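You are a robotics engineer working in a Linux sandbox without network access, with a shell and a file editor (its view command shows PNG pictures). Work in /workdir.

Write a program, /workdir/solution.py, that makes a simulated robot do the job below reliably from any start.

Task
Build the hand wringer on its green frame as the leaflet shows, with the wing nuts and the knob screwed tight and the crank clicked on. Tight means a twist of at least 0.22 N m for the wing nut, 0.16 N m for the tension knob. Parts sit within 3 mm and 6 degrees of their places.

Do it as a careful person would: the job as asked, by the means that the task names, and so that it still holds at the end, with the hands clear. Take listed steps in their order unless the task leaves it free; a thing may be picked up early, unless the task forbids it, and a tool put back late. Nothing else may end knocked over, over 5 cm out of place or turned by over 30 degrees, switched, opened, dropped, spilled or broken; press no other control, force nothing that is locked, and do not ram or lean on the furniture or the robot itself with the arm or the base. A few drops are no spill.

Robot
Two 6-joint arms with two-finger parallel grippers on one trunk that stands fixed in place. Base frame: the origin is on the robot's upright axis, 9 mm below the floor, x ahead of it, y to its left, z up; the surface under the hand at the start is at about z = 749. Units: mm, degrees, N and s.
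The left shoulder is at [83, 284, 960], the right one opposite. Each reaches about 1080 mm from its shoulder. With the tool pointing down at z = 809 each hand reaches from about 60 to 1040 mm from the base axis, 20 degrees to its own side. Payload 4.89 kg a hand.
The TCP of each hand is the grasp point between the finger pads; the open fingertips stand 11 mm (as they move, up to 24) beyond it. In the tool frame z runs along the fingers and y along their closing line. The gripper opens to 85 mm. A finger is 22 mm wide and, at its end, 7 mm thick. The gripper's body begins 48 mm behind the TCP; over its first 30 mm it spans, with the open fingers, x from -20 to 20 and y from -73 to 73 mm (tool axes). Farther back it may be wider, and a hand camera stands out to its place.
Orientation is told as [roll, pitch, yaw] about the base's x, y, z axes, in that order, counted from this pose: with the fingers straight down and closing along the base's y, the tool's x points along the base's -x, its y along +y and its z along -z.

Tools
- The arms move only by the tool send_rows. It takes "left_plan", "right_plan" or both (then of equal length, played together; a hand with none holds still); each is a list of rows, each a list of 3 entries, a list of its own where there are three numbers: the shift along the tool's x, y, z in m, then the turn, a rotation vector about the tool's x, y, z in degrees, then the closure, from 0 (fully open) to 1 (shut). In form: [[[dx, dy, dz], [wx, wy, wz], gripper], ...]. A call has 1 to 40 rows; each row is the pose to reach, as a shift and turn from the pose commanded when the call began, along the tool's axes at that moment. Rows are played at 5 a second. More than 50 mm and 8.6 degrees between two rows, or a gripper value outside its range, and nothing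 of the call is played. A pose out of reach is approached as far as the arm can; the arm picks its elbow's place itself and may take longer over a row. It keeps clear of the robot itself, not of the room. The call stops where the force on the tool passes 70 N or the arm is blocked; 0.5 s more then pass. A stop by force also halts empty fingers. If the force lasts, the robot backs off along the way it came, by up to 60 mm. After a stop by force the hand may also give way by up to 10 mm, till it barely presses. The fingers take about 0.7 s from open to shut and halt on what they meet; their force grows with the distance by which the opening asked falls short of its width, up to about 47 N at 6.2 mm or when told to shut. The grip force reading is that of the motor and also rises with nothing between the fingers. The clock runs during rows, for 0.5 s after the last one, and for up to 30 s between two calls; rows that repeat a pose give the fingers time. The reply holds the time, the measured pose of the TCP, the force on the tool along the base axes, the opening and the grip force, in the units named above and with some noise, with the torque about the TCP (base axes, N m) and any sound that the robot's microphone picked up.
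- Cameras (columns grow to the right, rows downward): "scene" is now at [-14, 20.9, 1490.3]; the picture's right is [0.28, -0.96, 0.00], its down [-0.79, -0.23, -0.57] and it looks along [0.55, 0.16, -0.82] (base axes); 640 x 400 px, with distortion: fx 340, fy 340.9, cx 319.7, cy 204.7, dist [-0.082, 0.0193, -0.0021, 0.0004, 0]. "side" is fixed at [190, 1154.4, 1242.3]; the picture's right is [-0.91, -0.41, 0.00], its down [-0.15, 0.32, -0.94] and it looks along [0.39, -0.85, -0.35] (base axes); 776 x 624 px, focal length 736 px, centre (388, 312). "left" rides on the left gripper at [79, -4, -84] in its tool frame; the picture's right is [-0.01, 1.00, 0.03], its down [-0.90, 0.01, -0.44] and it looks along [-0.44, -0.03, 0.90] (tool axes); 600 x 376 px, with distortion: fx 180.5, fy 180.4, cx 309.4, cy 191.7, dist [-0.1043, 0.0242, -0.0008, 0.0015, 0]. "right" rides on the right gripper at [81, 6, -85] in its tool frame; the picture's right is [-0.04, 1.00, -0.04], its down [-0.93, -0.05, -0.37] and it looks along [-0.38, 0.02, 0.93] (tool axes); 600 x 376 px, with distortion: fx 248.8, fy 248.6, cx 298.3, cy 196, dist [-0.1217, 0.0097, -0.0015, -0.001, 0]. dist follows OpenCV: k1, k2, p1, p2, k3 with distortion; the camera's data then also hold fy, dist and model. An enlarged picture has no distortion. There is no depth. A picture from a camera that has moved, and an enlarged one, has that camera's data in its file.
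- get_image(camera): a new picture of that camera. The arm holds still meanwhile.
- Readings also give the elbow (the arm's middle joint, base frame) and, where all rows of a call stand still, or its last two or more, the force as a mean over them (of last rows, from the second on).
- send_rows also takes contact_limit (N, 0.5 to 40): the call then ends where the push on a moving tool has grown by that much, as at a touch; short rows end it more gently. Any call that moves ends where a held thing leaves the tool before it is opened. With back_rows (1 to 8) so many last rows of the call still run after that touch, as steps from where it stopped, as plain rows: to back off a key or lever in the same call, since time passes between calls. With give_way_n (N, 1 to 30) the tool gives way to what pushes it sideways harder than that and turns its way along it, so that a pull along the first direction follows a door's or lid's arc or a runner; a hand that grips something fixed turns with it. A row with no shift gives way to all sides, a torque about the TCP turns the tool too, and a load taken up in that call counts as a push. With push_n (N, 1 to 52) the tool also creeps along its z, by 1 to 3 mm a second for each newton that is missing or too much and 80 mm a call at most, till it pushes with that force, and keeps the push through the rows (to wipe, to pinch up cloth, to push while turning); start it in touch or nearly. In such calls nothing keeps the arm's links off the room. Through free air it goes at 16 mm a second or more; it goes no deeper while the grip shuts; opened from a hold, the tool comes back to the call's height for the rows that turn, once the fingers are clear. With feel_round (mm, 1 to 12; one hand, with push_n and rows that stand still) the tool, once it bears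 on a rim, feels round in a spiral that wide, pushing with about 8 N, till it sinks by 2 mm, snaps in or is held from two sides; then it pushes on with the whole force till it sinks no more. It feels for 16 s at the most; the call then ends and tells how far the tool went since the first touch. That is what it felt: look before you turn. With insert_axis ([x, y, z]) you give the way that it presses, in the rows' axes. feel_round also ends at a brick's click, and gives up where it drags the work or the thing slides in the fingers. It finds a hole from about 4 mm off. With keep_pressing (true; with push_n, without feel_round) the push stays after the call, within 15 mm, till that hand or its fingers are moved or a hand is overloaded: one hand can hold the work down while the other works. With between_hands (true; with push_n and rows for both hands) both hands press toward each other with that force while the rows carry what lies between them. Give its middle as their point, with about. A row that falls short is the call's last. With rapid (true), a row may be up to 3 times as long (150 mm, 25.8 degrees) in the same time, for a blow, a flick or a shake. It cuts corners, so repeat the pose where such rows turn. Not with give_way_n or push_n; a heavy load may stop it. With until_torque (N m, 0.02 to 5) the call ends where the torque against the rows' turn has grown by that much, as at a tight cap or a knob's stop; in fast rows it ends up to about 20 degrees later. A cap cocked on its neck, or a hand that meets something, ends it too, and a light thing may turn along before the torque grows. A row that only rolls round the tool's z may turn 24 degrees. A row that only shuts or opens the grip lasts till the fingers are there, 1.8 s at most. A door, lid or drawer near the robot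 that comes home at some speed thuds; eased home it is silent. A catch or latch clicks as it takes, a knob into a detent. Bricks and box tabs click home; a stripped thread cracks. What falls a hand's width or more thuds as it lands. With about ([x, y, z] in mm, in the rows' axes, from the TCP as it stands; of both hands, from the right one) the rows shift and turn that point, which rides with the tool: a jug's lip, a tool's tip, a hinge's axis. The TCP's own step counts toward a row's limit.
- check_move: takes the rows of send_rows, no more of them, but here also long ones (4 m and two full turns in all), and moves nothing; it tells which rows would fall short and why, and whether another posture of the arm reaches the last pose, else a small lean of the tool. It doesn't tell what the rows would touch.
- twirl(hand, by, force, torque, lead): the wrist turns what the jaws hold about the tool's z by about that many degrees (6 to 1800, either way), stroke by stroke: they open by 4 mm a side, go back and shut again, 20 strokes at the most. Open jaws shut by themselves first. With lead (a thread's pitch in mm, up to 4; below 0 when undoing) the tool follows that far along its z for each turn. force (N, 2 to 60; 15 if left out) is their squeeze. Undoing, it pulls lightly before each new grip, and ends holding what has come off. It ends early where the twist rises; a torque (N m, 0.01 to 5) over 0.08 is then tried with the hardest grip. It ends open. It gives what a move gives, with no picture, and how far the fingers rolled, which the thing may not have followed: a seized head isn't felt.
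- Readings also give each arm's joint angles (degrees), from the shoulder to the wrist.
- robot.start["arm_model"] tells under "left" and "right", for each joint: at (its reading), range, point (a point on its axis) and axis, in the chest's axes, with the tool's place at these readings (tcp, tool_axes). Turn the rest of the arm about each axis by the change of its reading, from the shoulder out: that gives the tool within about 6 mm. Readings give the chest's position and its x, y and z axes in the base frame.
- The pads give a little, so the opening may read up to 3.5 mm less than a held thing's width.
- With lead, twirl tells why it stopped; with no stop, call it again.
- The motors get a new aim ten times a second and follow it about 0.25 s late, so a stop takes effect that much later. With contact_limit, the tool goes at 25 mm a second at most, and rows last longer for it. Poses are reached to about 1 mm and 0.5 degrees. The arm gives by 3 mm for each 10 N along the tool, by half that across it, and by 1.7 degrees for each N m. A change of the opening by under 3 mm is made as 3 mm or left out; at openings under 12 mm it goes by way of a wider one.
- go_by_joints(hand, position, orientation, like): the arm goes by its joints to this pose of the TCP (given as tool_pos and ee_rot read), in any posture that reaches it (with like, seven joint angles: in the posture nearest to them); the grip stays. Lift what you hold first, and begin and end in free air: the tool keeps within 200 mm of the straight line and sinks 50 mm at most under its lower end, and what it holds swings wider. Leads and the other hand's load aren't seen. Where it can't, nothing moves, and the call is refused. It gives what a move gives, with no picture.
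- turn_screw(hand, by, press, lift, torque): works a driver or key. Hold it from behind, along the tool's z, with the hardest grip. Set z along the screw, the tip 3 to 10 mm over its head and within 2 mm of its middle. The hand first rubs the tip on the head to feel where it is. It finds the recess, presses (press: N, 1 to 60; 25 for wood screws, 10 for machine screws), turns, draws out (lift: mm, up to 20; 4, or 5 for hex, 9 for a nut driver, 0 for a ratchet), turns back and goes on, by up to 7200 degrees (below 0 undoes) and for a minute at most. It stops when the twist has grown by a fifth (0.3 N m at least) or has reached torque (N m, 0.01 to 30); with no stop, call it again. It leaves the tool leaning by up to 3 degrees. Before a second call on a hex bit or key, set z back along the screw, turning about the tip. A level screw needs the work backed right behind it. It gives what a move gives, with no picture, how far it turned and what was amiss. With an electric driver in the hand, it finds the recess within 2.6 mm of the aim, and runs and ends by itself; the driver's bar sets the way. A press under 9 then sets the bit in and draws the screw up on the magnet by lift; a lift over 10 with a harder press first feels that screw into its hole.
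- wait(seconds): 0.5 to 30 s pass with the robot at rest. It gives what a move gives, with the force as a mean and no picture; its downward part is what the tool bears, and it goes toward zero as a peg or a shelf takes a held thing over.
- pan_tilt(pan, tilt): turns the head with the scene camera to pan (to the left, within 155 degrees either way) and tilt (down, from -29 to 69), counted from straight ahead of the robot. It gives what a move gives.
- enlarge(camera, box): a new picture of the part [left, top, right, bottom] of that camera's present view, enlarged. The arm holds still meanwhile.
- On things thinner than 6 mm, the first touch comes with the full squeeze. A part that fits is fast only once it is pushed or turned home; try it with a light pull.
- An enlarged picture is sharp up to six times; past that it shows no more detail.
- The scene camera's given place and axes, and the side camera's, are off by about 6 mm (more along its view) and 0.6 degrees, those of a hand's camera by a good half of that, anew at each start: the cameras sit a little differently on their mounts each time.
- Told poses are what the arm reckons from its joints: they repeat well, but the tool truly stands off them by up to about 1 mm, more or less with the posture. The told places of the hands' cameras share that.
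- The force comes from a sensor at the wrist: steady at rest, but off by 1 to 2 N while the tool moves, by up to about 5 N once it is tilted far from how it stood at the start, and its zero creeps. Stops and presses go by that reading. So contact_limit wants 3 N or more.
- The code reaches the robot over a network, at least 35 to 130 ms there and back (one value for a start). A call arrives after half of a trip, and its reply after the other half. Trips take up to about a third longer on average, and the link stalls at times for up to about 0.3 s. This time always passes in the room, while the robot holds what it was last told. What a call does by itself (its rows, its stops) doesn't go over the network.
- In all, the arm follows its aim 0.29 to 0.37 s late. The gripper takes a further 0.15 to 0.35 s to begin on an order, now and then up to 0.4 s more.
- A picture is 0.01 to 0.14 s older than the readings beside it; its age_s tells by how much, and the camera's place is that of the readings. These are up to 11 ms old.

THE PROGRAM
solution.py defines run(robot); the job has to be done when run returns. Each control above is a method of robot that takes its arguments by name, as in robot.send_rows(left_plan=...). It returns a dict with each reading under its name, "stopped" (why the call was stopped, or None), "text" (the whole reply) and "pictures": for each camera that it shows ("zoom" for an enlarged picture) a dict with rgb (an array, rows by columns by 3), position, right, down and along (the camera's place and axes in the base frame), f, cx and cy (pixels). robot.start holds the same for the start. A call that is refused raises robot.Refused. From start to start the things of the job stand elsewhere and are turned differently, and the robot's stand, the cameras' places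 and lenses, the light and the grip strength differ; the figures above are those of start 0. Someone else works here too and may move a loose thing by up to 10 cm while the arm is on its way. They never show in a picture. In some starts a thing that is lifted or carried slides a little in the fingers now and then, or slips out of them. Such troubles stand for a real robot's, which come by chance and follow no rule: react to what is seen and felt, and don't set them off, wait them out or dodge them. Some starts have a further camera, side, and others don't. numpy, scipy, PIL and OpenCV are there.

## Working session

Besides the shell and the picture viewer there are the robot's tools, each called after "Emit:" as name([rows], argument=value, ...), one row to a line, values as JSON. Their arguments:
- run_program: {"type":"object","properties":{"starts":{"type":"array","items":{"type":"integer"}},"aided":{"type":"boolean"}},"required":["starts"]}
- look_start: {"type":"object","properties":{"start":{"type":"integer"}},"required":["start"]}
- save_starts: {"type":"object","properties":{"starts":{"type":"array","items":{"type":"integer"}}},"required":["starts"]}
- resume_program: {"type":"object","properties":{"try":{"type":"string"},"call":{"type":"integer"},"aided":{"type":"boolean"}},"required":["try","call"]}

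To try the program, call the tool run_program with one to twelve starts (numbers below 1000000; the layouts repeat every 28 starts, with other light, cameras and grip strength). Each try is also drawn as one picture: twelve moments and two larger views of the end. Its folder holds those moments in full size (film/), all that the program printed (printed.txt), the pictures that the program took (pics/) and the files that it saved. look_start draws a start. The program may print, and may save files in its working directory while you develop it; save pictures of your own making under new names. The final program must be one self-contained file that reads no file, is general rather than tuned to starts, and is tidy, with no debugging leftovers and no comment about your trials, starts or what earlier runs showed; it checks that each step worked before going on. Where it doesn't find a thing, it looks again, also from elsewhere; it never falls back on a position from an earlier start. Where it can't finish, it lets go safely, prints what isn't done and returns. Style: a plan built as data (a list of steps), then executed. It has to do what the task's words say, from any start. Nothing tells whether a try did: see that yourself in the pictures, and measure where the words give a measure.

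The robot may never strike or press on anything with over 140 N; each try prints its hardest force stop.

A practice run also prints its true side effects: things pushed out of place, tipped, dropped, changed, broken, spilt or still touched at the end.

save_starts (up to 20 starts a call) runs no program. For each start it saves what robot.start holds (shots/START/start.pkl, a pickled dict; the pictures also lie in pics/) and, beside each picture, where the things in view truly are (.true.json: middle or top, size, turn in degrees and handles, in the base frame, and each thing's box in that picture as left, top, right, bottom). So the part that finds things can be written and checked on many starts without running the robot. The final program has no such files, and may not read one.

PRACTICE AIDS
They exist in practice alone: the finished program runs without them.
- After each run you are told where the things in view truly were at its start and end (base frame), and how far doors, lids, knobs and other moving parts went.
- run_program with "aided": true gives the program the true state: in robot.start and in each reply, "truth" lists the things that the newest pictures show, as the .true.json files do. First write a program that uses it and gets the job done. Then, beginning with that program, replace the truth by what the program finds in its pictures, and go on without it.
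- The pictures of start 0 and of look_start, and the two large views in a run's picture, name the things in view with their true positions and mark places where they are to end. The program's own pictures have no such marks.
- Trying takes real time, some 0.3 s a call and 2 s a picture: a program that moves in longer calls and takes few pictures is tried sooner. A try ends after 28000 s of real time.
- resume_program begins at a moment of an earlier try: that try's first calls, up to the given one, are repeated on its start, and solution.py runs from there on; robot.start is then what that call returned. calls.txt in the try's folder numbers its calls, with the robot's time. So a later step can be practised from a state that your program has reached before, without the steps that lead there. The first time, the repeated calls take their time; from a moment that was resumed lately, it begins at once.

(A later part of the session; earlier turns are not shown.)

Emit:
run_program(starts=[385,386,387,388,389,390,391,392,393,394,395])

```text
start 385: the program ran to its end; ended at 1647 s after 732 calls; force stops 0; side effects: none; picture: runs/064_start385/film.png
truly, at the start (base frame, mm): drip pan middle [560.0, 274.0, 759.0], turned -105.0 degrees; pale bearing block middle [534.0, 117.0, 760.0], turned -154.0 degrees; dark bearing block middle [628.0, 249.0, 765.0], turned 5.0 degrees; coil spring middle [593.0, -7.0, 762.0], turned -60.0 degrees; feed board middle [697.0, -157.0, 754.0], turned -7.0 degrees; pale bearing block middle [486.0, 42.0, 760.0], turned 52.0 degrees; dark bearing block middle [535.0, 466.0, 765.0], turned -154.0 degrees; coil spring middle [780.0, 282.0, 762.0], turned 122.0 degrees; feed board middle [602.0, -271.0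, 754.0], turned -19.0 degrees; grey roller middle [642.0, 593.0, 779.0], turned 71.0 degrees; white roller middle [660.0, 672.0, 779.0], turned 71.0 degrees; pressure bar middle [728.0, 479.0, 754.0], turned -11.0 degrees; top bridge middle [470.0, 278.0, 758.0], turned -97.0 degrees; gear guard middle [596.0, 406.0, 802.0], turned 115.0 degrees; wing nut middle [608.0, 50.0, 757.0], turned 145.0 degrees; wing nut middle [775.0, 204.0, 757.0], turned 157.0 degrees
truly, at the end (base frame, mm): drip pan middle [700.0, 242.0, 767.0], turned -94.0 degrees; pale bearing block middle [691.0, 139.0, 818.0], turned -94.0 degrees; dark bearing block middle [691.0, 139.0, 893.0], turned 86.0 degrees; coil spring middle [706.0, 348.0, 913.0], turned -34.0 degrees; feed board middle [639.0, 248.0, 834.0], turned 86.0 degrees; pale bearing block middle [706.0, 348.0, 818.0], turned 86.0 degrees; dark bearing block middle [706.0, 348.0, 893.0], turned -94.0 degrees; coil spring middle [691.0, 139.0, 913.0], turned 122.0 degrees; feed board middle [760.0, 238.0, 834.0], turned 86.0 degrees; grey roller middle [700.0, 241.0, 830.0], turned -4.0 degrees; white roller middle [700.0, 250.0, 876.0], turned -4.0 degrees; pressure bar middle [700.0, 242.0, 933.0], turned 86.0 degrees; top bridge middle [699.0, 243.0, 956.0], turned -94.0 degrees; gear guard middle [709.0, 375.0, 852.0], turned -94.0 degrees; wing nut middle [681.0, 349.0, 969.0], turned -68.0 degrees; wing nut middle [718.0, 136.0, 969.0], turned -95.0 degrees
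Fitting the coil spring: the coil spring slipped from the fingers.
Fitting the wing nut: stopped in row 1 (left hand): the held thing left the tool; the commanded pose is now the measured one.
Fitting the wing nut: the wing nut is not where it was.
Fitting the feed board: the feed board slipped from the fingers.
The wringer is built.

start 386: the program ran to its end; ended at 3654 s after 1901 calls; force stops 0; side effects: none; picture: runs/064_start386/film.png
truly, at the start (base frame, mm): drip pan middle [634.0, 165.0, 760.0], turned -81.0 degrees; pale bearing block middle [637.0, -68.0, 761.0], turned 30.0 degrees; dark bearing block middle [640.0, 367.0, 766.0], turned 107.0 degrees; coil spring middle [589.0, -95.0, 763.0], turned 60.0 degrees; feed board middle [842.0, -123.0, 755.0], turned 13.0 degrees; pale bearing block middle [606.0, -350.0, 761.0], turned -27.0 degrees; dark bearing block middle [707.0, 145.0, 766.0], turned 99.0 degrees; coil spring middle [679.0, -299.0, 763.0], turned -75.0 degrees; feed board middle [858.0, -273.0, 755.0], turned 60.0 degrees; grey roller middle [856.0, 552.0, 780.0], turned 127.0 degrees; white roller middle [800.0, 610.0, 780.0], turned 127.0 degrees; pressure bar middle [803.0, 382.0, 755.0], turned 4.0 degrees; top bridge middle [542.0, 248.0, 759.0], turned -86.0 degrees; gear guard middle [549.0, 437.0, 803.0], turned 120.0 degrees; wing nut middle [667.0, 290.0, 758.0], turned 162.0 degrees; wing nut middle [720.0, 60.0, 758.0], turned -130.0 degrees
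truly, at the end (base frame, mm): drip pan middle [782.0, 195.0, 768.0], turned 95.0 degrees; pale bearing block middle [771.0, 300.0, 819.0], turned 95.0 degrees; dark bearing block middle [772.0, 301.0, 894.0], turned 96.0 degrees; coil spring middle [771.0, 300.0, 914.0], turned 111.0 degrees; feed board middle [721.0, 190.0, 835.0], turned 96.0 degrees; pale bearing block middle [791.0, 91.0, 819.0], turned -84.0 degrees; dark bearing block middle [792.0, 91.0, 894.0], turned 96.0 degrees; coil spring middle [791.0, 91.0, 914.0], turned -55.0 degrees; feed board middle [778.0, -172.0, 755.0], turned -60.0 degrees; grey roller middle [782.0, 192.0, 831.0], turned 5.0 degrees; white roller middle [782.0, 202.0, 876.0], turned 6.0 degrees; pressure bar middle [782.0, 194.0, 934.0], turned 96.0 degrees; top bridge middle [781.0, 196.0, 957.0], turned -84.0 degrees; gear guard middle [768.0, 327.0, 853.0], turned -84.0 degrees; wing nut middle [745.0, 298.0, 970.0], turned -60.0 degrees; wing nut middle [817.0, 94.0, 970.0], turned 93.0 degrees
Fitting the feed board: the feed board does not come to lie as it should.
Fitting the feed board: the feed board does not come to lie as it should.
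Fitting the feed board: the feed board does not come to lie as it should.
Fitting the feed board: the feed board does not come to lie as it should.
Fitting the feed board: the feed board does not come to lie as it should.
Fitting the feed board: the feed board does not come to lie as it should.
Fitting the feed board: the feed board does not come to lie as it should.
Fitting the feed board: the feed board does not come to lie as it should.
Fitting the feed board: the feed board does not come to lie as it should.
Fitting the feed board: the feed board does not come to lie as it should.
Fitting the feed board: the feed board does not come to lie as it should.
Fitting the feed board: the feed board does not come to lie as it should.
Fitting the feed board: the feed board does not come to lie as it should.
Fitting the feed board: the feed board does not come to lie as it should.
Not finished: feed board, crank.

start 387: the program ran to its end; ended at 1512 s after 642 calls; force stops 0; side effects: none; picture: runs/064_start387/film.png
truly, at the start (base frame, mm): drip pan middle [348.0, 233.0, 747.0], turned -87.0 degrees; pale bearing block middle [333.0, -63.0, 748.0], turned -7.0 degrees; dark bearing block middle [349.0, 46.0, 753.0], turned -16.0 degrees; coil spring middle [552.0, 6.0, 750.0], turned 62.0 degrees; feed board middle [571.0, 455.0, 742.0], turned 164.0 degrees; pale bearing block middle [469.0, 388.0, 748.0], turned 129.0 degrees; dark bearing block middle [530.0, -92.0, 753.0], turned 168.0 degrees; coil spring middle [403.0, 312.0, 750.0], turned 156.0 degrees; feed board middle [417.0, -285.0, 742.0], turned -90.0 degrees; grey roller middle [501.0, 589.0, 767.0], turned 86.0 degrees; white roller middle [496.0, 670.0, 767.0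], turned 86.0 degrees; pressure bar middle [477.0, -162.0, 742.0], turned -8.0 degrees; top bridge middle [262.0, 172.0, 746.0], turned -85.0 degrees; gear guard middle [284.0, 532.0, 790.0], turned -40.0 degrees; wing nut middle [335.0, -355.0, 745.0], turned -9.0 degrees; wing nut middle [352.0, 424.0, 745.0], turned 144.0 degrees
truly, at the end (base frame, mm): drip pan middle [490.0, 204.0, 755.0], turned 92.0 degrees; pale bearing block middle [493.0, 100.0, 806.0], turned 92.0 degrees; dark bearing block middle [485.0, 310.0, 882.0], turned 92.0 degrees; coil spring middle [485.0, 309.0, 901.0], turned 77.0 degrees; feed board middle [428.0, 201.0, 822.0], turned 92.0 degrees; pale bearing block middle [485.0, 310.0, 806.0], turned 92.0 degrees; dark bearing block middle [493.0, 100.0, 882.0], turned 92.0 degrees; coil spring middle [492.0, 100.0, 901.0], turned 125.0 degrees; feed board middle [549.0, 207.0, 822.0], turned -88.0 degrees; grey roller middle [490.0, 203.0, 818.0], turned 2.0 degrees; white roller middle [489.0, 213.0, 864.0], turned 2.0 degrees; pressure bar middle [490.0, 204.0, 921.0], turned 92.0 degrees; top bridge middle [489.0, 204.0, 944.0], turned 92.0 degrees; gear guard middle [484.0, 338.0, 840.0], turned -88.0 degrees; wing nut middle [519.0, 100.0, 957.0], turned -95.0 degrees; wing nut middle [459.0, 308.0, 957.0], turned 118.0 degrees
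Fitting the wing nut: the wing nut has to be taken in another way.
The wringer is built.

start 388: the program ran to its end; ended at 1517 s after 642 calls; force stops 0; side effects: none; picture: runs/064_start388/film.png
truly, at the start (base frame, mm): drip pan middle [395.0, 126.0, 742.0], turned -90.0 degrees; pale bearing block middle [589.0, -42.0, 742.0], turned 54.0 degrees; dark bearing block middle [328.0, -41.0, 748.0], turned -51.0 degrees; coil spring middle [284.0, -195.0, 745.0], turned 21.0 degrees; feed board middle [452.0, -249.0, 737.0], turned -165.0 degrees; pale bearing block middle [402.0, 383.0, 742.0], turned -112.0 degrees; dark bearing block middle [482.0, -21.0, 748.0], turned 12.0 degrees; coil spring middle [284.0, -357.0, 745.0], turned 168.0 degrees; feed board middle [453.0, 665.0, 737.0], turned 15.0 degrees; grey roller middle [577.0, 441.0, 762.0], turned 86.0 degrees; white roller middle [579.0, 521.0, 762.0], turned 86.0 degrees; pressure bar middle [501.0, -317.0, 737.0], turned -172.0 degrees; top bridge middle [305.0, 177.0, 741.0], turned -93.0 degrees; gear guard middle [466.0, 333.0, 785.0], turned 102.0 degrees; wing nut middle [616.0, 49.0, 740.0], turned 152.0 degrees; wing nut middle [383.0, 480.0, 740.0], turned 143.0 degrees
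truly, at the end (base frame, mm): drip pan middle [515.0, 146.0, 750.0], turned 88.0 degrees; pale bearing block middle [511.0, 41.0, 800.0], turned -92.0 degrees; dark bearing block middle [519.0, 251.0, 876.0], turned -92.0 degrees; coil spring middle [519.0, 252.0, 896.0], turned -1.0 degrees; feed board middle [575.0, 144.0, 817.0], turned -92.0 degrees; pale bearing block middle [518.0, 251.0, 800.0], turned -92.0 degrees; dark bearing block middle [511.0, 41.0, 876.0], turned -92.0 degrees; coil spring middle [510.0, 42.0, 896.0], turned -164.0 degrees; feed board middle [454.0, 148.0, 817.0], turned -92.0 degrees; grey roller middle [514.0, 144.0, 813.0], turned -2.0 degrees; white roller middle [515.0, 153.0, 858.0], turned -2.0 degrees; pressure bar middle [515.0, 145.0, 916.0], turned -92.0 degrees; top bridge middle [515.0, 146.0, 939.0], turned -92.0 degrees; gear guard middle [519.0, 279.0, 835.0], turned -92.0 degrees; wing nut middle [537.0, 40.0, 952.0], turned -94.0 degrees; wing nut middle [493.0, 251.0, 952.0], turned 111.0 degrees
Fitting the drip pan: the fingers did not close on the drip pan.
Fitting the drip pan: the drip pan does not show in its place.
Fitting the coil spring: the coil spring does not show in its place.
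The wringer is built.

start 389: the program ran to its end; ended at 1424 s after 616 calls; force stops 0; side effects: none; picture: runs/064_start389/film.png
truly, at the start (base frame, mm): drip pan middle [648.0, 217.0, 751.0], turned -90.0 degrees; pale bearing block middle [638.0, 413.0, 751.0], turned -124.0 degrees; dark bearing block middle [836.0, -21.0, 757.0], turned 74.0 degrees; coil spring middle [808.0, 257.0, 754.0], turned 5.0 degrees; feed board middle [795.0, -109.0, 746.0], turned 6.0 degrees; pale bearing block middle [857.0, 63.0, 751.0], turned -81.0 degrees; dark bearing block middle [509.0, 415.0, 757.0], turned -53.0 degrees; coil spring middle [596.0, -310.0, 754.0], turned 135.0 degrees; feed board middle [768.0, -288.0, 746.0], turned 144.0 degrees; grey roller middle [742.0, 597.0, 771.0], turned 98.0 degrees; white roller middle [721.0, 674.0, 771.0], turned 98.0 degrees; pressure bar middle [699.0, 512.0, 746.0], turned 11.0 degrees; top bridge middle [515.0, 253.0, 750.0], turned -90.0 degrees; gear guard middle [821.0, 407.0, 794.0], turned -113.0 degrees; wing nut middle [669.0, 81.0, 749.0], turned 52.0 degrees; wing nut middle [665.0, -168.0, 749.0], turned 121.0 degrees
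truly, at the end (base frame, mm): drip pan middle [738.0, 229.0, 759.0], turned 96.0 degrees; pale bearing block middle [727.0, 333.0, 809.0], turned -84.0 degrees; dark bearing block middle [748.0, 124.0, 885.0], turned 96.0 degrees; coil spring middle [748.0, 124.0, 904.0], turned -139.0 degrees; feed board middle [678.0, 222.0, 826.0], turned 96.0 degrees; pale bearing block middle [749.0, 124.0, 809.0], turned -84.0 degrees; dark bearing block middle [727.0, 333.0, 885.0], turned -84.0 degrees; coil spring middle [726.0, 333.0, 904.0], turned -175.0 degrees; feed board middle [797.0, 235.0, 826.0], turned 96.0 degrees; grey roller middle [737.0, 227.0, 822.0], turned 6.0 degrees; white roller middle [737.0, 237.0, 867.0], turned 6.0 degrees; pressure bar middle [738.0, 229.0, 924.0], turned -84.0 degrees; top bridge middle [738.0, 229.0, 948.0], turned -84.0 degrees; gear guard middle [724.0, 361.0, 844.0], turned -84.0 degrees; wing nut middle [775.0, 127.0, 961.0], turned -80.0 degrees; wing nut middle [701.0, 330.0, 961.0], turned 163.0 degrees
Fitting the wing nut: the wing nut slipped from the fingers.
The wringer is built.

start 390: the program ran to its end; ended at 1345 s after 614 calls; force stops 0; side effects: none; picture: runs/064_start390/film.png
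truly, at the start (base frame, mm): drip pan middle [429.0, 240.0, 744.0], turned -81.0 degrees; pale bearing block middle [351.0, -305.0, 745.0], turned -113.0 degrees; dark bearing block middle [435.0, 4.0, 750.0], turned -128.0 degrees; coil spring middle [420.0, 361.0, 747.0], turned -14.0 degrees; feed board middle [667.0, 17.0, 739.0], turned -74.0 degrees; pale bearing block middle [553.0, 54.0, 745.0], turned -132.0 degrees; dark bearing block middle [646.0, 427.0, 750.0], turned -130.0 degrees; coil spring middle [367.0, 44.0, 747.0], turned 144.0 degrees; feed board middle [603.0, -217.0, 739.0], turned 29.0 degrees; grey roller middle [542.0, 608.0, 764.0], turned 63.0 degrees; white roller middle [569.0, 684.0, 764.0], turned 63.0 degrees; pressure bar middle [499.0, 497.0, 739.0], turned 5.0 degrees; top bridge middle [345.0, 202.0, 743.0], turned -86.0 degrees; gear guard middle [497.0, 370.0, 787.0], turned 163.0 degrees; wing nut middle [485.0, 89.0, 742.0], turned 155.0 degrees; wing nut middle [375.0, -25.0, 742.0], turned 150.0 degrees
truly, at the end (base frame, mm): drip pan middle [573.0, 226.0, 752.0], turned 91.0 degrees; pale bearing block middle [575.0, 122.0, 803.0], turned 91.0 degrees; dark bearing block middle [571.0, 332.0, 879.0], turned -89.0 degrees; coil spring middle [570.0, 332.0, 898.0], turned -12.0 degrees; feed board middle [633.0, 227.0, 819.0], turned -89.0 degrees; pale bearing block middle [570.0, 332.0, 803.0], turned -89.0 degrees; dark bearing block middle [575.0, 122.0, 879.0], turned -89.0 degrees; coil spring middle [575.0, 122.0, 898.0], turned -170.0 degrees; feed board middle [512.0, 225.0, 819.0], turned 91.0 degrees; grey roller middle [572.0, 225.0, 815.0], turned 1.0 degrees; white roller middle [573.0, 235.0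, 861.0], turned 1.0 degrees; pressure bar middle [572.0, 227.0, 919.0], turned -89.0 degrees; top bridge middle [573.0, 226.0, 941.0], turned -88.0 degrees; gear guard middle [570.0, 359.0, 837.0], turned -88.0 degrees; wing nut middle [601.0, 122.0, 954.0], turned 86.0 degrees; wing nut middle [544.0, 331.0, 954.0], turned 117.0 degrees
The wringer is built.

start 391: the program ran to its end; ended at 1403 s after 626 calls; force stops 0; side effects: none; picture: runs/064_start391/film.png
truly, at the start (base frame, mm): drip pan middle [479.0, 209.0, 748.0], turned -100.0 degrees; pale bearing block middle [666.0, 316.0, 748.0], turned -169.0 degrees; dark bearing block middle [531.0, 79.0, 754.0], turned 180.0 degrees; coil spring middle [365.0, 33.0, 751.0], turned 87.0 degrees; feed board middle [621.0, -133.0, 743.0], turned -18.0 degrees; pale bearing block middle [424.0, -14.0, 748.0], turned 6.0 degrees; dark bearing block middle [684.0, 47.0, 754.0], turned -170.0 degrees; coil spring middle [505.0, 379.0, 751.0], turned -102.0 degrees; feed board middle [552.0, -268.0, 743.0], turned -30.0 degrees; grey roller middle [617.0, 561.0, 768.0], turned 114.0 degrees; white roller middle [576.0, 630.0, 768.0], turned 114.0 degrees; pressure bar middle [575.0, 463.0, 743.0], turned 12.0 degrees; top bridge middle [377.0, 295.0, 747.0], turned -98.0 degrees; gear guard middle [562.0, 381.0, 791.0], turned 178.0 degrees; wing nut middle [364.0, -106.0, 746.0], turned 38.0 degrees; wing nut middle [537.0, 201.0, 746.0], turned 97.0 degrees
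truly, at the end (base frame, mm): drip pan middle [600.0, 194.0, 756.0], turned 89.0 degrees; pale bearing block middle [598.0, 90.0, 806.0], turned -91.0 degrees; dark bearing block middle [598.0, 90.0, 882.0], turned 89.0 degrees; coil spring middle [599.0, 89.0, 902.0], turned 131.0 degrees; feed board middle [659.0, 193.0, 823.0], turned 89.0 degrees; pale bearing block middle [600.0, 300.0, 806.0], turned 89.0 degrees; dark bearing block middle [600.0, 300.0, 882.0], turned 89.0 degrees; coil spring middle [600.0, 299.0, 902.0], turned -116.0 degrees; feed board middle [539.0, 195.0, 823.0], turned 89.0 degrees; grey roller middle [600.0, 192.0, 819.0], turned -1.0 degrees; white roller middle [600.0, 202.0, 864.0], turned -1.0 degrees; pressure bar middle [599.0, 195.0, 922.0], turned 90.0 degrees; top bridge middle [600.0, 195.0, 945.0], turned 89.0 degrees; gear guard middle [601.0, 327.0, 841.0], turned -90.0 degrees; wing nut middle [575.0, 299.0, 958.0], turned 116.0 degrees; wing nut middle [624.0, 89.0, 958.0], turned -95.0 degrees
The wringer is built.

start 392: the program ran to its end; ended at 1327 s after 563 calls; force stops 0; side effects: none; picture: runs/064_start392/film.png
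truly, at the start (base frame, mm): drip pan middle [509.0, 210.0, 760.0], turned -100.0 degrees; pale bearing block middle [497.0, 344.0, 761.0], turned -136.0 degrees; dark bearing block middle [507.0, 478.0, 766.0], turned 172.0 degrees; coil spring middle [351.0, 46.0, 763.0], turned -152.0 degrees; feed board middle [596.0, -159.0, 755.0], turned -10.0 degrees; pale bearing block middle [546.0, 84.0, 761.0], turned 33.0 degrees; dark bearing block middle [657.0, -34.0, 766.0], turned 129.0 degrees; coil spring middle [432.0, 54.0, 763.0], turned -59.0 degrees; feed board middle [526.0, -272.0, 755.0], turned 21.0 degrees; grey roller middle [727.0, 588.0, 780.0], turned 103.0 degrees; white roller middle [699.0, 664.0, 780.0], turned 103.0 degrees; pressure bar middle [812.0, 331.0, 755.0], turned 156.0 degrees; top bridge middle [398.0, 227.0, 759.0], turned -95.0 degrees; gear guard middle [552.0, 415.0, 803.0], turned -83.0 degrees; wing nut middle [448.0, -109.0, 758.0], turned -13.0 degrees; wing nut middle [327.0, -303.0, 758.0], turned 42.0 degrees
truly, at the end (base frame, mm): drip pan middle [622.0, 219.0, 768.0], turned -96.0 degrees; pale bearing block middle [633.0, 323.0, 819.0], turned -97.0 degrees; dark bearing block middle [633.0, 323.0, 894.0], turned 84.0 degrees; coil spring middle [608.0, 113.0, 914.0], turned -129.0 degrees; feed board middle [681.0, 211.0, 835.0], turned -97.0 degrees; pale bearing block middle [609.0, 115.0, 819.0], turned -97.0 degrees; dark bearing block middle [609.0, 114.0, 894.0], turned 84.0 degrees; coil spring middle [633.0, 322.0, 914.0], turned -50.0 degrees; feed board middle [562.0, 225.0, 835.0], turned 83.0 degrees; grey roller middle [620.0, 217.0, 831.0], turned -7.0 degrees; white roller middle [623.0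, 226.0, 876.0], turned -7.0 degrees; pressure bar middle [621.0, 218.0, 934.0], turned 83.0 degrees; top bridge middle [620.0, 219.0, 957.0], turned -96.0 degrees; gear guard middle [636.0, 351.0, 853.0], turned -96.0 degrees; wing nut middle [635.0, 111.0, 970.0], turned 159.0 degrees; wing nut middle [607.0, 326.0, 970.0], turned 167.0 degrees
The wringer is built.

start 393: the program ran to its end; ended at 1840 s after 716 calls; force stops 0; side effects: none; picture: runs/064_start393/film.png
truly, at the start (base frame, mm): drip pan middle [634.0, 144.0, 743.0], turned -75.0 degrees; pale bearing block middle [495.0, 325.0, 743.0], turned 81.0 degrees; dark bearing block middle [671.0, -85.0, 749.0], turned 41.0 degrees; coil spring middle [869.0, 153.0, 746.0], turned -150.0 degrees; feed board middle [821.0, -130.0, 738.0], turned 66.0 degrees; pale bearing block middle [675.0, -416.0, 743.0], turned -54.0 degrees; dark bearing block middle [571.0, -90.0, 749.0], turned -167.0 degrees; coil spring middle [637.0, -520.0, 746.0], turned 110.0 degrees; feed board middle [714.0, 288.0, 738.0], turned -176.0 degrees; grey roller middle [652.0, 429.0, 763.0], turned 125.0 degrees; white roller middle [598.0, 489.0, 763.0], turned 125.0 degrees; pressure bar middle [786.0, -313.0, 738.0], turned -176.0 degrees; top bridge middle [558.0, 79.0, 742.0], turned -80.0 degrees; gear guard middle [497.0, 259.0, 786.0], turned -31.0 degrees; wing nut middle [786.0, -446.0, 741.0], turned -117.0 degrees; wing nut middle [528.0, -237.0, 741.0], turned 77.0 degrees
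truly, at the end (base frame, mm): drip pan middle [749.0, 57.0, 751.0], turned -83.0 degrees; pale bearing block middle [760.0, -46.0, 801.0], turned 97.0 degrees; dark bearing block middle [760.0, -46.0, 877.0], turned -84.0 degrees; coil spring middle [735.0, 163.0, 897.0], turned -114.0 degrees; feed board middle [808.0, 66.0, 818.0], turned -83.0 degrees; pale bearing block middle [735.0, 163.0, 801.0], turned -83.0 degrees; dark bearing block middle [736.0, 163.0, 877.0], turned -83.0 degrees; coil spring middle [759.0, -46.0, 897.0], turned 148.0 degrees; feed board middle [689.0, 51.0, 818.0], turned 97.0 degrees; grey roller middle [749.0, 55.0, 814.0], turned 7.0 degrees; white roller middle [748.0, 65.0, 859.0], turned 7.0 degrees; pressure bar middle [748.0, 57.0, 917.0], turned -84.0 degrees; top bridge middle [749.0, 59.0, 940.0], turned -83.0 degrees; gear guard middle [733.0, 191.0, 836.0], turned -83.0 degrees; wing nut middle [786.0, -43.0, 953.0], turned -166.0 degrees; wing nut middle [710.0, 160.0, 953.0], turned 163.0 degrees
Fitting the crank: the crank slipped from the fingers.
Fitting the crank: there is no room to take the crank.
Fitting the crank: there is no room to take the crank.
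Fitting the crank: there is no room to take the crank.
Fitting the crank: there is no room to take the crank.
Fitting the crank: there is no room to take the crank.
Fitting the crank: there is no room to take the crank.
Fitting the crank: there is no room to take the crank.
Fitting the crank: there is no room to take the crank.
Fitting the crank: there is no room to take the crank.
Fitting the crank: there is no room to take the crank.
Fitting the crank: there is no room to take the crank.
Fitting the crank: there is no room to take the crank.
Fitting the crank: there is no room to take the crank.
Not finished: crank.

start 394: the program ran to its end; ended at 1372 s after 590 calls; force stops 0; side effects: none; picture: runs/064_start394/film.png
truly, at the start (base frame, mm): drip pan middle [656.0, 209.0, 753.0], turned -123.0 degrees; pale bearing block middle [620.0, 356.0, 753.0], turned -69.0 degrees; dark bearing block middle [402.0, 174.0, 759.0], turned -119.0 degrees; coil spring middle [301.0, -265.0, 756.0], turned 150.0 degrees; feed board middle [519.0, -131.0, 748.0], turned 12.0 degrees; pale bearing block middle [327.0, 7.0, 753.0], turned -143.0 degrees; dark bearing block middle [538.0, 68.0, 759.0], turned 130.0 degrees; coil spring middle [293.0, -83.0, 756.0], turned 124.0 degrees; feed board middle [489.0, -239.0, 748.0], turned 179.0 degrees; grey roller middle [611.0, 592.0, 773.0], turned 91.0 degrees; white roller middle [600.0, 672.0, 773.0], turned 91.0 degrees; pressure bar middle [582.0, 446.0, 748.0], turned -14.0 degrees; top bridge middle [311.0, 188.0, 752.0], turned -89.0 degrees; gear guard middle [486.0, 397.0, 796.0], turned -104.0 degrees; wing nut middle [422.0, -322.0, 751.0], turned 65.0 degrees; wing nut middle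 [440.0, 274.0, 751.0], turned -41.0 degrees
truly, at the end (base frame, mm): drip pan middle [540.0, 216.0, 761.0], turned -92.0 degrees; pale bearing block middle [535.0, 112.0, 811.0], turned 88.0 degrees; dark bearing block middle [543.0, 322.0, 887.0], turned -92.0 degrees; coil spring middle [535.0, 112.0, 907.0], turned 133.0 degrees; feed board middle [479.0, 219.0, 828.0], turned 88.0 degrees; pale bearing block middle [543.0, 322.0, 811.0], turned -92.0 degrees; dark bearing block middle [535.0, 112.0, 887.0], turned 88.0 degrees; coil spring middle [543.0, 322.0, 907.0], turned 154.0 degrees; feed board middle [600.0, 214.0, 828.0], turned -92.0 degrees; grey roller middle [540.0, 215.0, 823.0], turned -2.0 degrees; white roller middle [541.0, 224.0, 869.0], turned -2.0 degrees; pressure bar middle [540.0, 218.0, 927.0], turned -92.0 degrees; top bridge middle [539.0, 217.0, 950.0], turned -92.0 degrees; gear guard middle [545.0, 350.0, 846.0], turned -92.0 degrees; wing nut middle [562.0, 110.0, 963.0], turned -97.0 degrees; wing nut middle [518.0, 322.0, 963.0], turned -69.0 degrees
Fitting the coil spring: the fingers did not close on the coil spring.
The wringer is built.

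start 395: the program ran to its end; ended at 1364 s after 593 calls; force stops 0; side effects: none; picture: runs/064_start395/film.png
truly, at the start (base frame, mm): drip pan middle [489.0, 112.0, 748.0], turned 98.0 degrees; pale bearing block middle [647.0, 363.0, 749.0], turned -135.0 degrees; dark bearing block middle [618.0, -83.0, 754.0], turned -19.0 degrees; coil spring middle [370.0, -363.0, 751.0], turned 18.0 degrees; feed board middle [582.0, -194.0, 743.0], turned -9.0 degrees; pale bearing block middle [336.0, -43.0, 749.0], turned -142.0 degrees; dark bearing block middle [355.0, -146.0, 754.0], turned -43.0 degrees; coil spring middle [395.0, -231.0, 751.0], turned 116.0 degrees; feed board middle [520.0, -265.0, 743.0], turned -11.0 degrees; grey roller middle [679.0, 473.0, 768.0], turned 75.0 degrees; white roller middle [682.0, 555.0, 768.0], turned 74.0 degrees; pressure bar middle [674.0, 198.0, 743.0], turned 95.0 degrees; top bridge middle [372.0, 162.0, 747.0], turned -98.0 degrees; gear guard middle [484.0, 397.0, 791.0], turned -139.0 degrees; wing nut middle [485.0, 536.0, 746.0], turned 6.0 degrees; wing nut middle [433.0, 8.0, 746.0], turned 97.0 degrees
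truly, at the end (base frame, mm): drip pan middle [582.0, 162.0, 756.0], turned 86.0 degrees; pale bearing block middle [574.0, 58.0, 807.0], turned -94.0 degrees; dark bearing block middle [574.0, 58.0, 882.0], turned -94.0 degrees; coil spring middle [574.0, 57.0, 902.0], turned 29.0 degrees; feed board middle [642.0, 158.0, 823.0], turned 86.0 degrees; pale bearing block middle [589.0, 267.0, 807.0], turned -94.0 degrees; dark bearing block middle [589.0, 267.0, 882.0], turned 86.0 degrees; coil spring middle [589.0, 268.0, 902.0], turned 174.0 degrees; feed board middle [522.0, 166.0, 823.0], turned 86.0 degrees; grey roller middle [581.0, 160.0, 819.0], turned -4.0 degrees; white roller middle [582.0, 170.0, 865.0], turned -4.0 degrees; pressure bar middle [583.0, 161.0, 922.0], turned -94.0 degrees; top bridge middle [583.0, 162.0, 945.0], turned -94.0 degrees; gear guard middle [592.0, 295.0, 841.0], turned -94.0 degrees; wing nut middle [563.0, 268.0, 958.0], turned -68.0 degrees; wing nut middle [601.0, 55.0, 958.0], turned 82.0 degrees
Fitting the pale bearing block: the fingers did not close on the pale bearing block.
The wringer is built.
```

```bash
cd /workdir; ls; ls tries 2>/dev/null | tail -15
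```

```text
dev
dev_bak_038
dev_bak_041
dev_bak_048
dev_bak_053
dev_bak_057
dev_bak_060
dev_bak_063
dev_bak_ctx10
dev_bak_ctx4
dev_bak_ctx5
dev_bak_ctx6
dev_bak_ctx7
dev_bak_ctx8
final_v1.py
final_v2.py
final_v3.py
final_v4.py
final_v5.py
final_v6.py
pics
runs
shots
solution.py
start0
[ctx3] leaflet = A3 420x297 leaning back 30 deg (top 150 behind foot, 258 high); grid lines: x -201..201 step 67.2, from foot 8, 94.5, 182, 269 along slope. cradle = H: rails at y=+-55 (10 wide), x +-72, ~14 high; rollers 80 apart.
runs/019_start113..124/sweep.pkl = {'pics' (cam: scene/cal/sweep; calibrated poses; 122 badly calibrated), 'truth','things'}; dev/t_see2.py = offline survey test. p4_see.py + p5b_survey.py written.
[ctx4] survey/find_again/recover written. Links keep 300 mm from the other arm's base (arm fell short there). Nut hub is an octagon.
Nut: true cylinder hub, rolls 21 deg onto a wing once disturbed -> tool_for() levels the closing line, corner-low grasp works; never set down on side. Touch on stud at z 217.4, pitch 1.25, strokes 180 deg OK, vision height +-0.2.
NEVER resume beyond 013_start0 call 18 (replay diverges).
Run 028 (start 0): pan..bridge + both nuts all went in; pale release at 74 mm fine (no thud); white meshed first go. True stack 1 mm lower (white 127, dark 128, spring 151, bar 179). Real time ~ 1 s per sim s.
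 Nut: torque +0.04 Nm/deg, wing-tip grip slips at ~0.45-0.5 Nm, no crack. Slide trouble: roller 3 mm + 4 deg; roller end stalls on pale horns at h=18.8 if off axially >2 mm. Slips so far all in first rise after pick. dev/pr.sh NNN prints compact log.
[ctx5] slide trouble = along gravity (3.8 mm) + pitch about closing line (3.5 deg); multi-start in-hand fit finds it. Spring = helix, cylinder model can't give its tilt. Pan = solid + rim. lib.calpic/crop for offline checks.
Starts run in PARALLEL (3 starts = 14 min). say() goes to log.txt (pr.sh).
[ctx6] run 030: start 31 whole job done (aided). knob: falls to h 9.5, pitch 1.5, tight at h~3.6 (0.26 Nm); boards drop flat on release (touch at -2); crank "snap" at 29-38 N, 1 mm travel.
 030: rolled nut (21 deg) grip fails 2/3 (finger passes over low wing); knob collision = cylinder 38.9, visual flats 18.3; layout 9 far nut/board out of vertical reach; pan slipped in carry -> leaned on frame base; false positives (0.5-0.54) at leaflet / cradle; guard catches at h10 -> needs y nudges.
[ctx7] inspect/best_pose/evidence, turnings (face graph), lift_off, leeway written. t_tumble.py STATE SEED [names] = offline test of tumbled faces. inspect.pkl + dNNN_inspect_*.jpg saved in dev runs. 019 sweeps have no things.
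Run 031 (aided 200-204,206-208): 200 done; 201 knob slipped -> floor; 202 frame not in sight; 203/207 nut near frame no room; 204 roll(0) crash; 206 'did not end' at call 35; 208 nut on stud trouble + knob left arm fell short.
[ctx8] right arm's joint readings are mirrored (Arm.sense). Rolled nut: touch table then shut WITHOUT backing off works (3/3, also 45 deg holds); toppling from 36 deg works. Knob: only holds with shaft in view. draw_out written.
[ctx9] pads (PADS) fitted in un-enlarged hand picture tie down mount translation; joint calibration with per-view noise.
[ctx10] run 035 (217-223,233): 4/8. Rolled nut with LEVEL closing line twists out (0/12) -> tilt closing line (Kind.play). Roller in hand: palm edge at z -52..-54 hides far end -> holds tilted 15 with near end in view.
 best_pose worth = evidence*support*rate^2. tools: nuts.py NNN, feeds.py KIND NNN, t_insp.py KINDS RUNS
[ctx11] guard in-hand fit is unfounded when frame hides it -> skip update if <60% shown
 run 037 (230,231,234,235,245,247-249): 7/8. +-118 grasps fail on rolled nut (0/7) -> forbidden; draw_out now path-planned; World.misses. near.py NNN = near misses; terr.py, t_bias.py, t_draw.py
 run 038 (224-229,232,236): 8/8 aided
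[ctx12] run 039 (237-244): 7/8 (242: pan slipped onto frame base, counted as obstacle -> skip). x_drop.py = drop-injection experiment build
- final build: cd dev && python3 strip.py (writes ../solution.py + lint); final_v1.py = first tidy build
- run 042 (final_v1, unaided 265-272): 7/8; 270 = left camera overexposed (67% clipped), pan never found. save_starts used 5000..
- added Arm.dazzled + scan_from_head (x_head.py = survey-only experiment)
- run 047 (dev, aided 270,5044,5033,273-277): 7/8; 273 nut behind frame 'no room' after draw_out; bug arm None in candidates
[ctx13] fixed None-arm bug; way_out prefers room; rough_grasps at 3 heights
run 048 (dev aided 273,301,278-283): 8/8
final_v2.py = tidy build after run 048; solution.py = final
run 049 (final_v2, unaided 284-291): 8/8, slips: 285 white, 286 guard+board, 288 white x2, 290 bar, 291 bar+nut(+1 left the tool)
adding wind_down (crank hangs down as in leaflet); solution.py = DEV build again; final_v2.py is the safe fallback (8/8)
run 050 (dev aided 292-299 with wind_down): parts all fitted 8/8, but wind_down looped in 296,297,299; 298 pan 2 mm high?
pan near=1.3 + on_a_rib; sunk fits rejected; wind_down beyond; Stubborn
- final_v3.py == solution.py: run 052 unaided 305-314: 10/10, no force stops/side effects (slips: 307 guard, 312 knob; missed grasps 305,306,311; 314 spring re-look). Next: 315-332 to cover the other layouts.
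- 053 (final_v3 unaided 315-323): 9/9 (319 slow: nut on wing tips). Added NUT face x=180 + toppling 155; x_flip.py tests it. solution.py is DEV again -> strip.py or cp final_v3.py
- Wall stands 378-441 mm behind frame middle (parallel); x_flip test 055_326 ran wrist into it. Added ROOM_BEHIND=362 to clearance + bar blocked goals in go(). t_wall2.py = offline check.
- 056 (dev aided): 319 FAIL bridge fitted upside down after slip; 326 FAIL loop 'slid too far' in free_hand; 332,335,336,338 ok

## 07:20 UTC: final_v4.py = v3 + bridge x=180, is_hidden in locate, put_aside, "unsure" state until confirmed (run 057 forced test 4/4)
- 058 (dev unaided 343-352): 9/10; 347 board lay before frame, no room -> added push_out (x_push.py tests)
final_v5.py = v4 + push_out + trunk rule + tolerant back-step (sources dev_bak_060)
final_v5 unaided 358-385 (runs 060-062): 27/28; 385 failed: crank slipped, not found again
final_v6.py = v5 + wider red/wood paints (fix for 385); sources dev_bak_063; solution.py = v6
```

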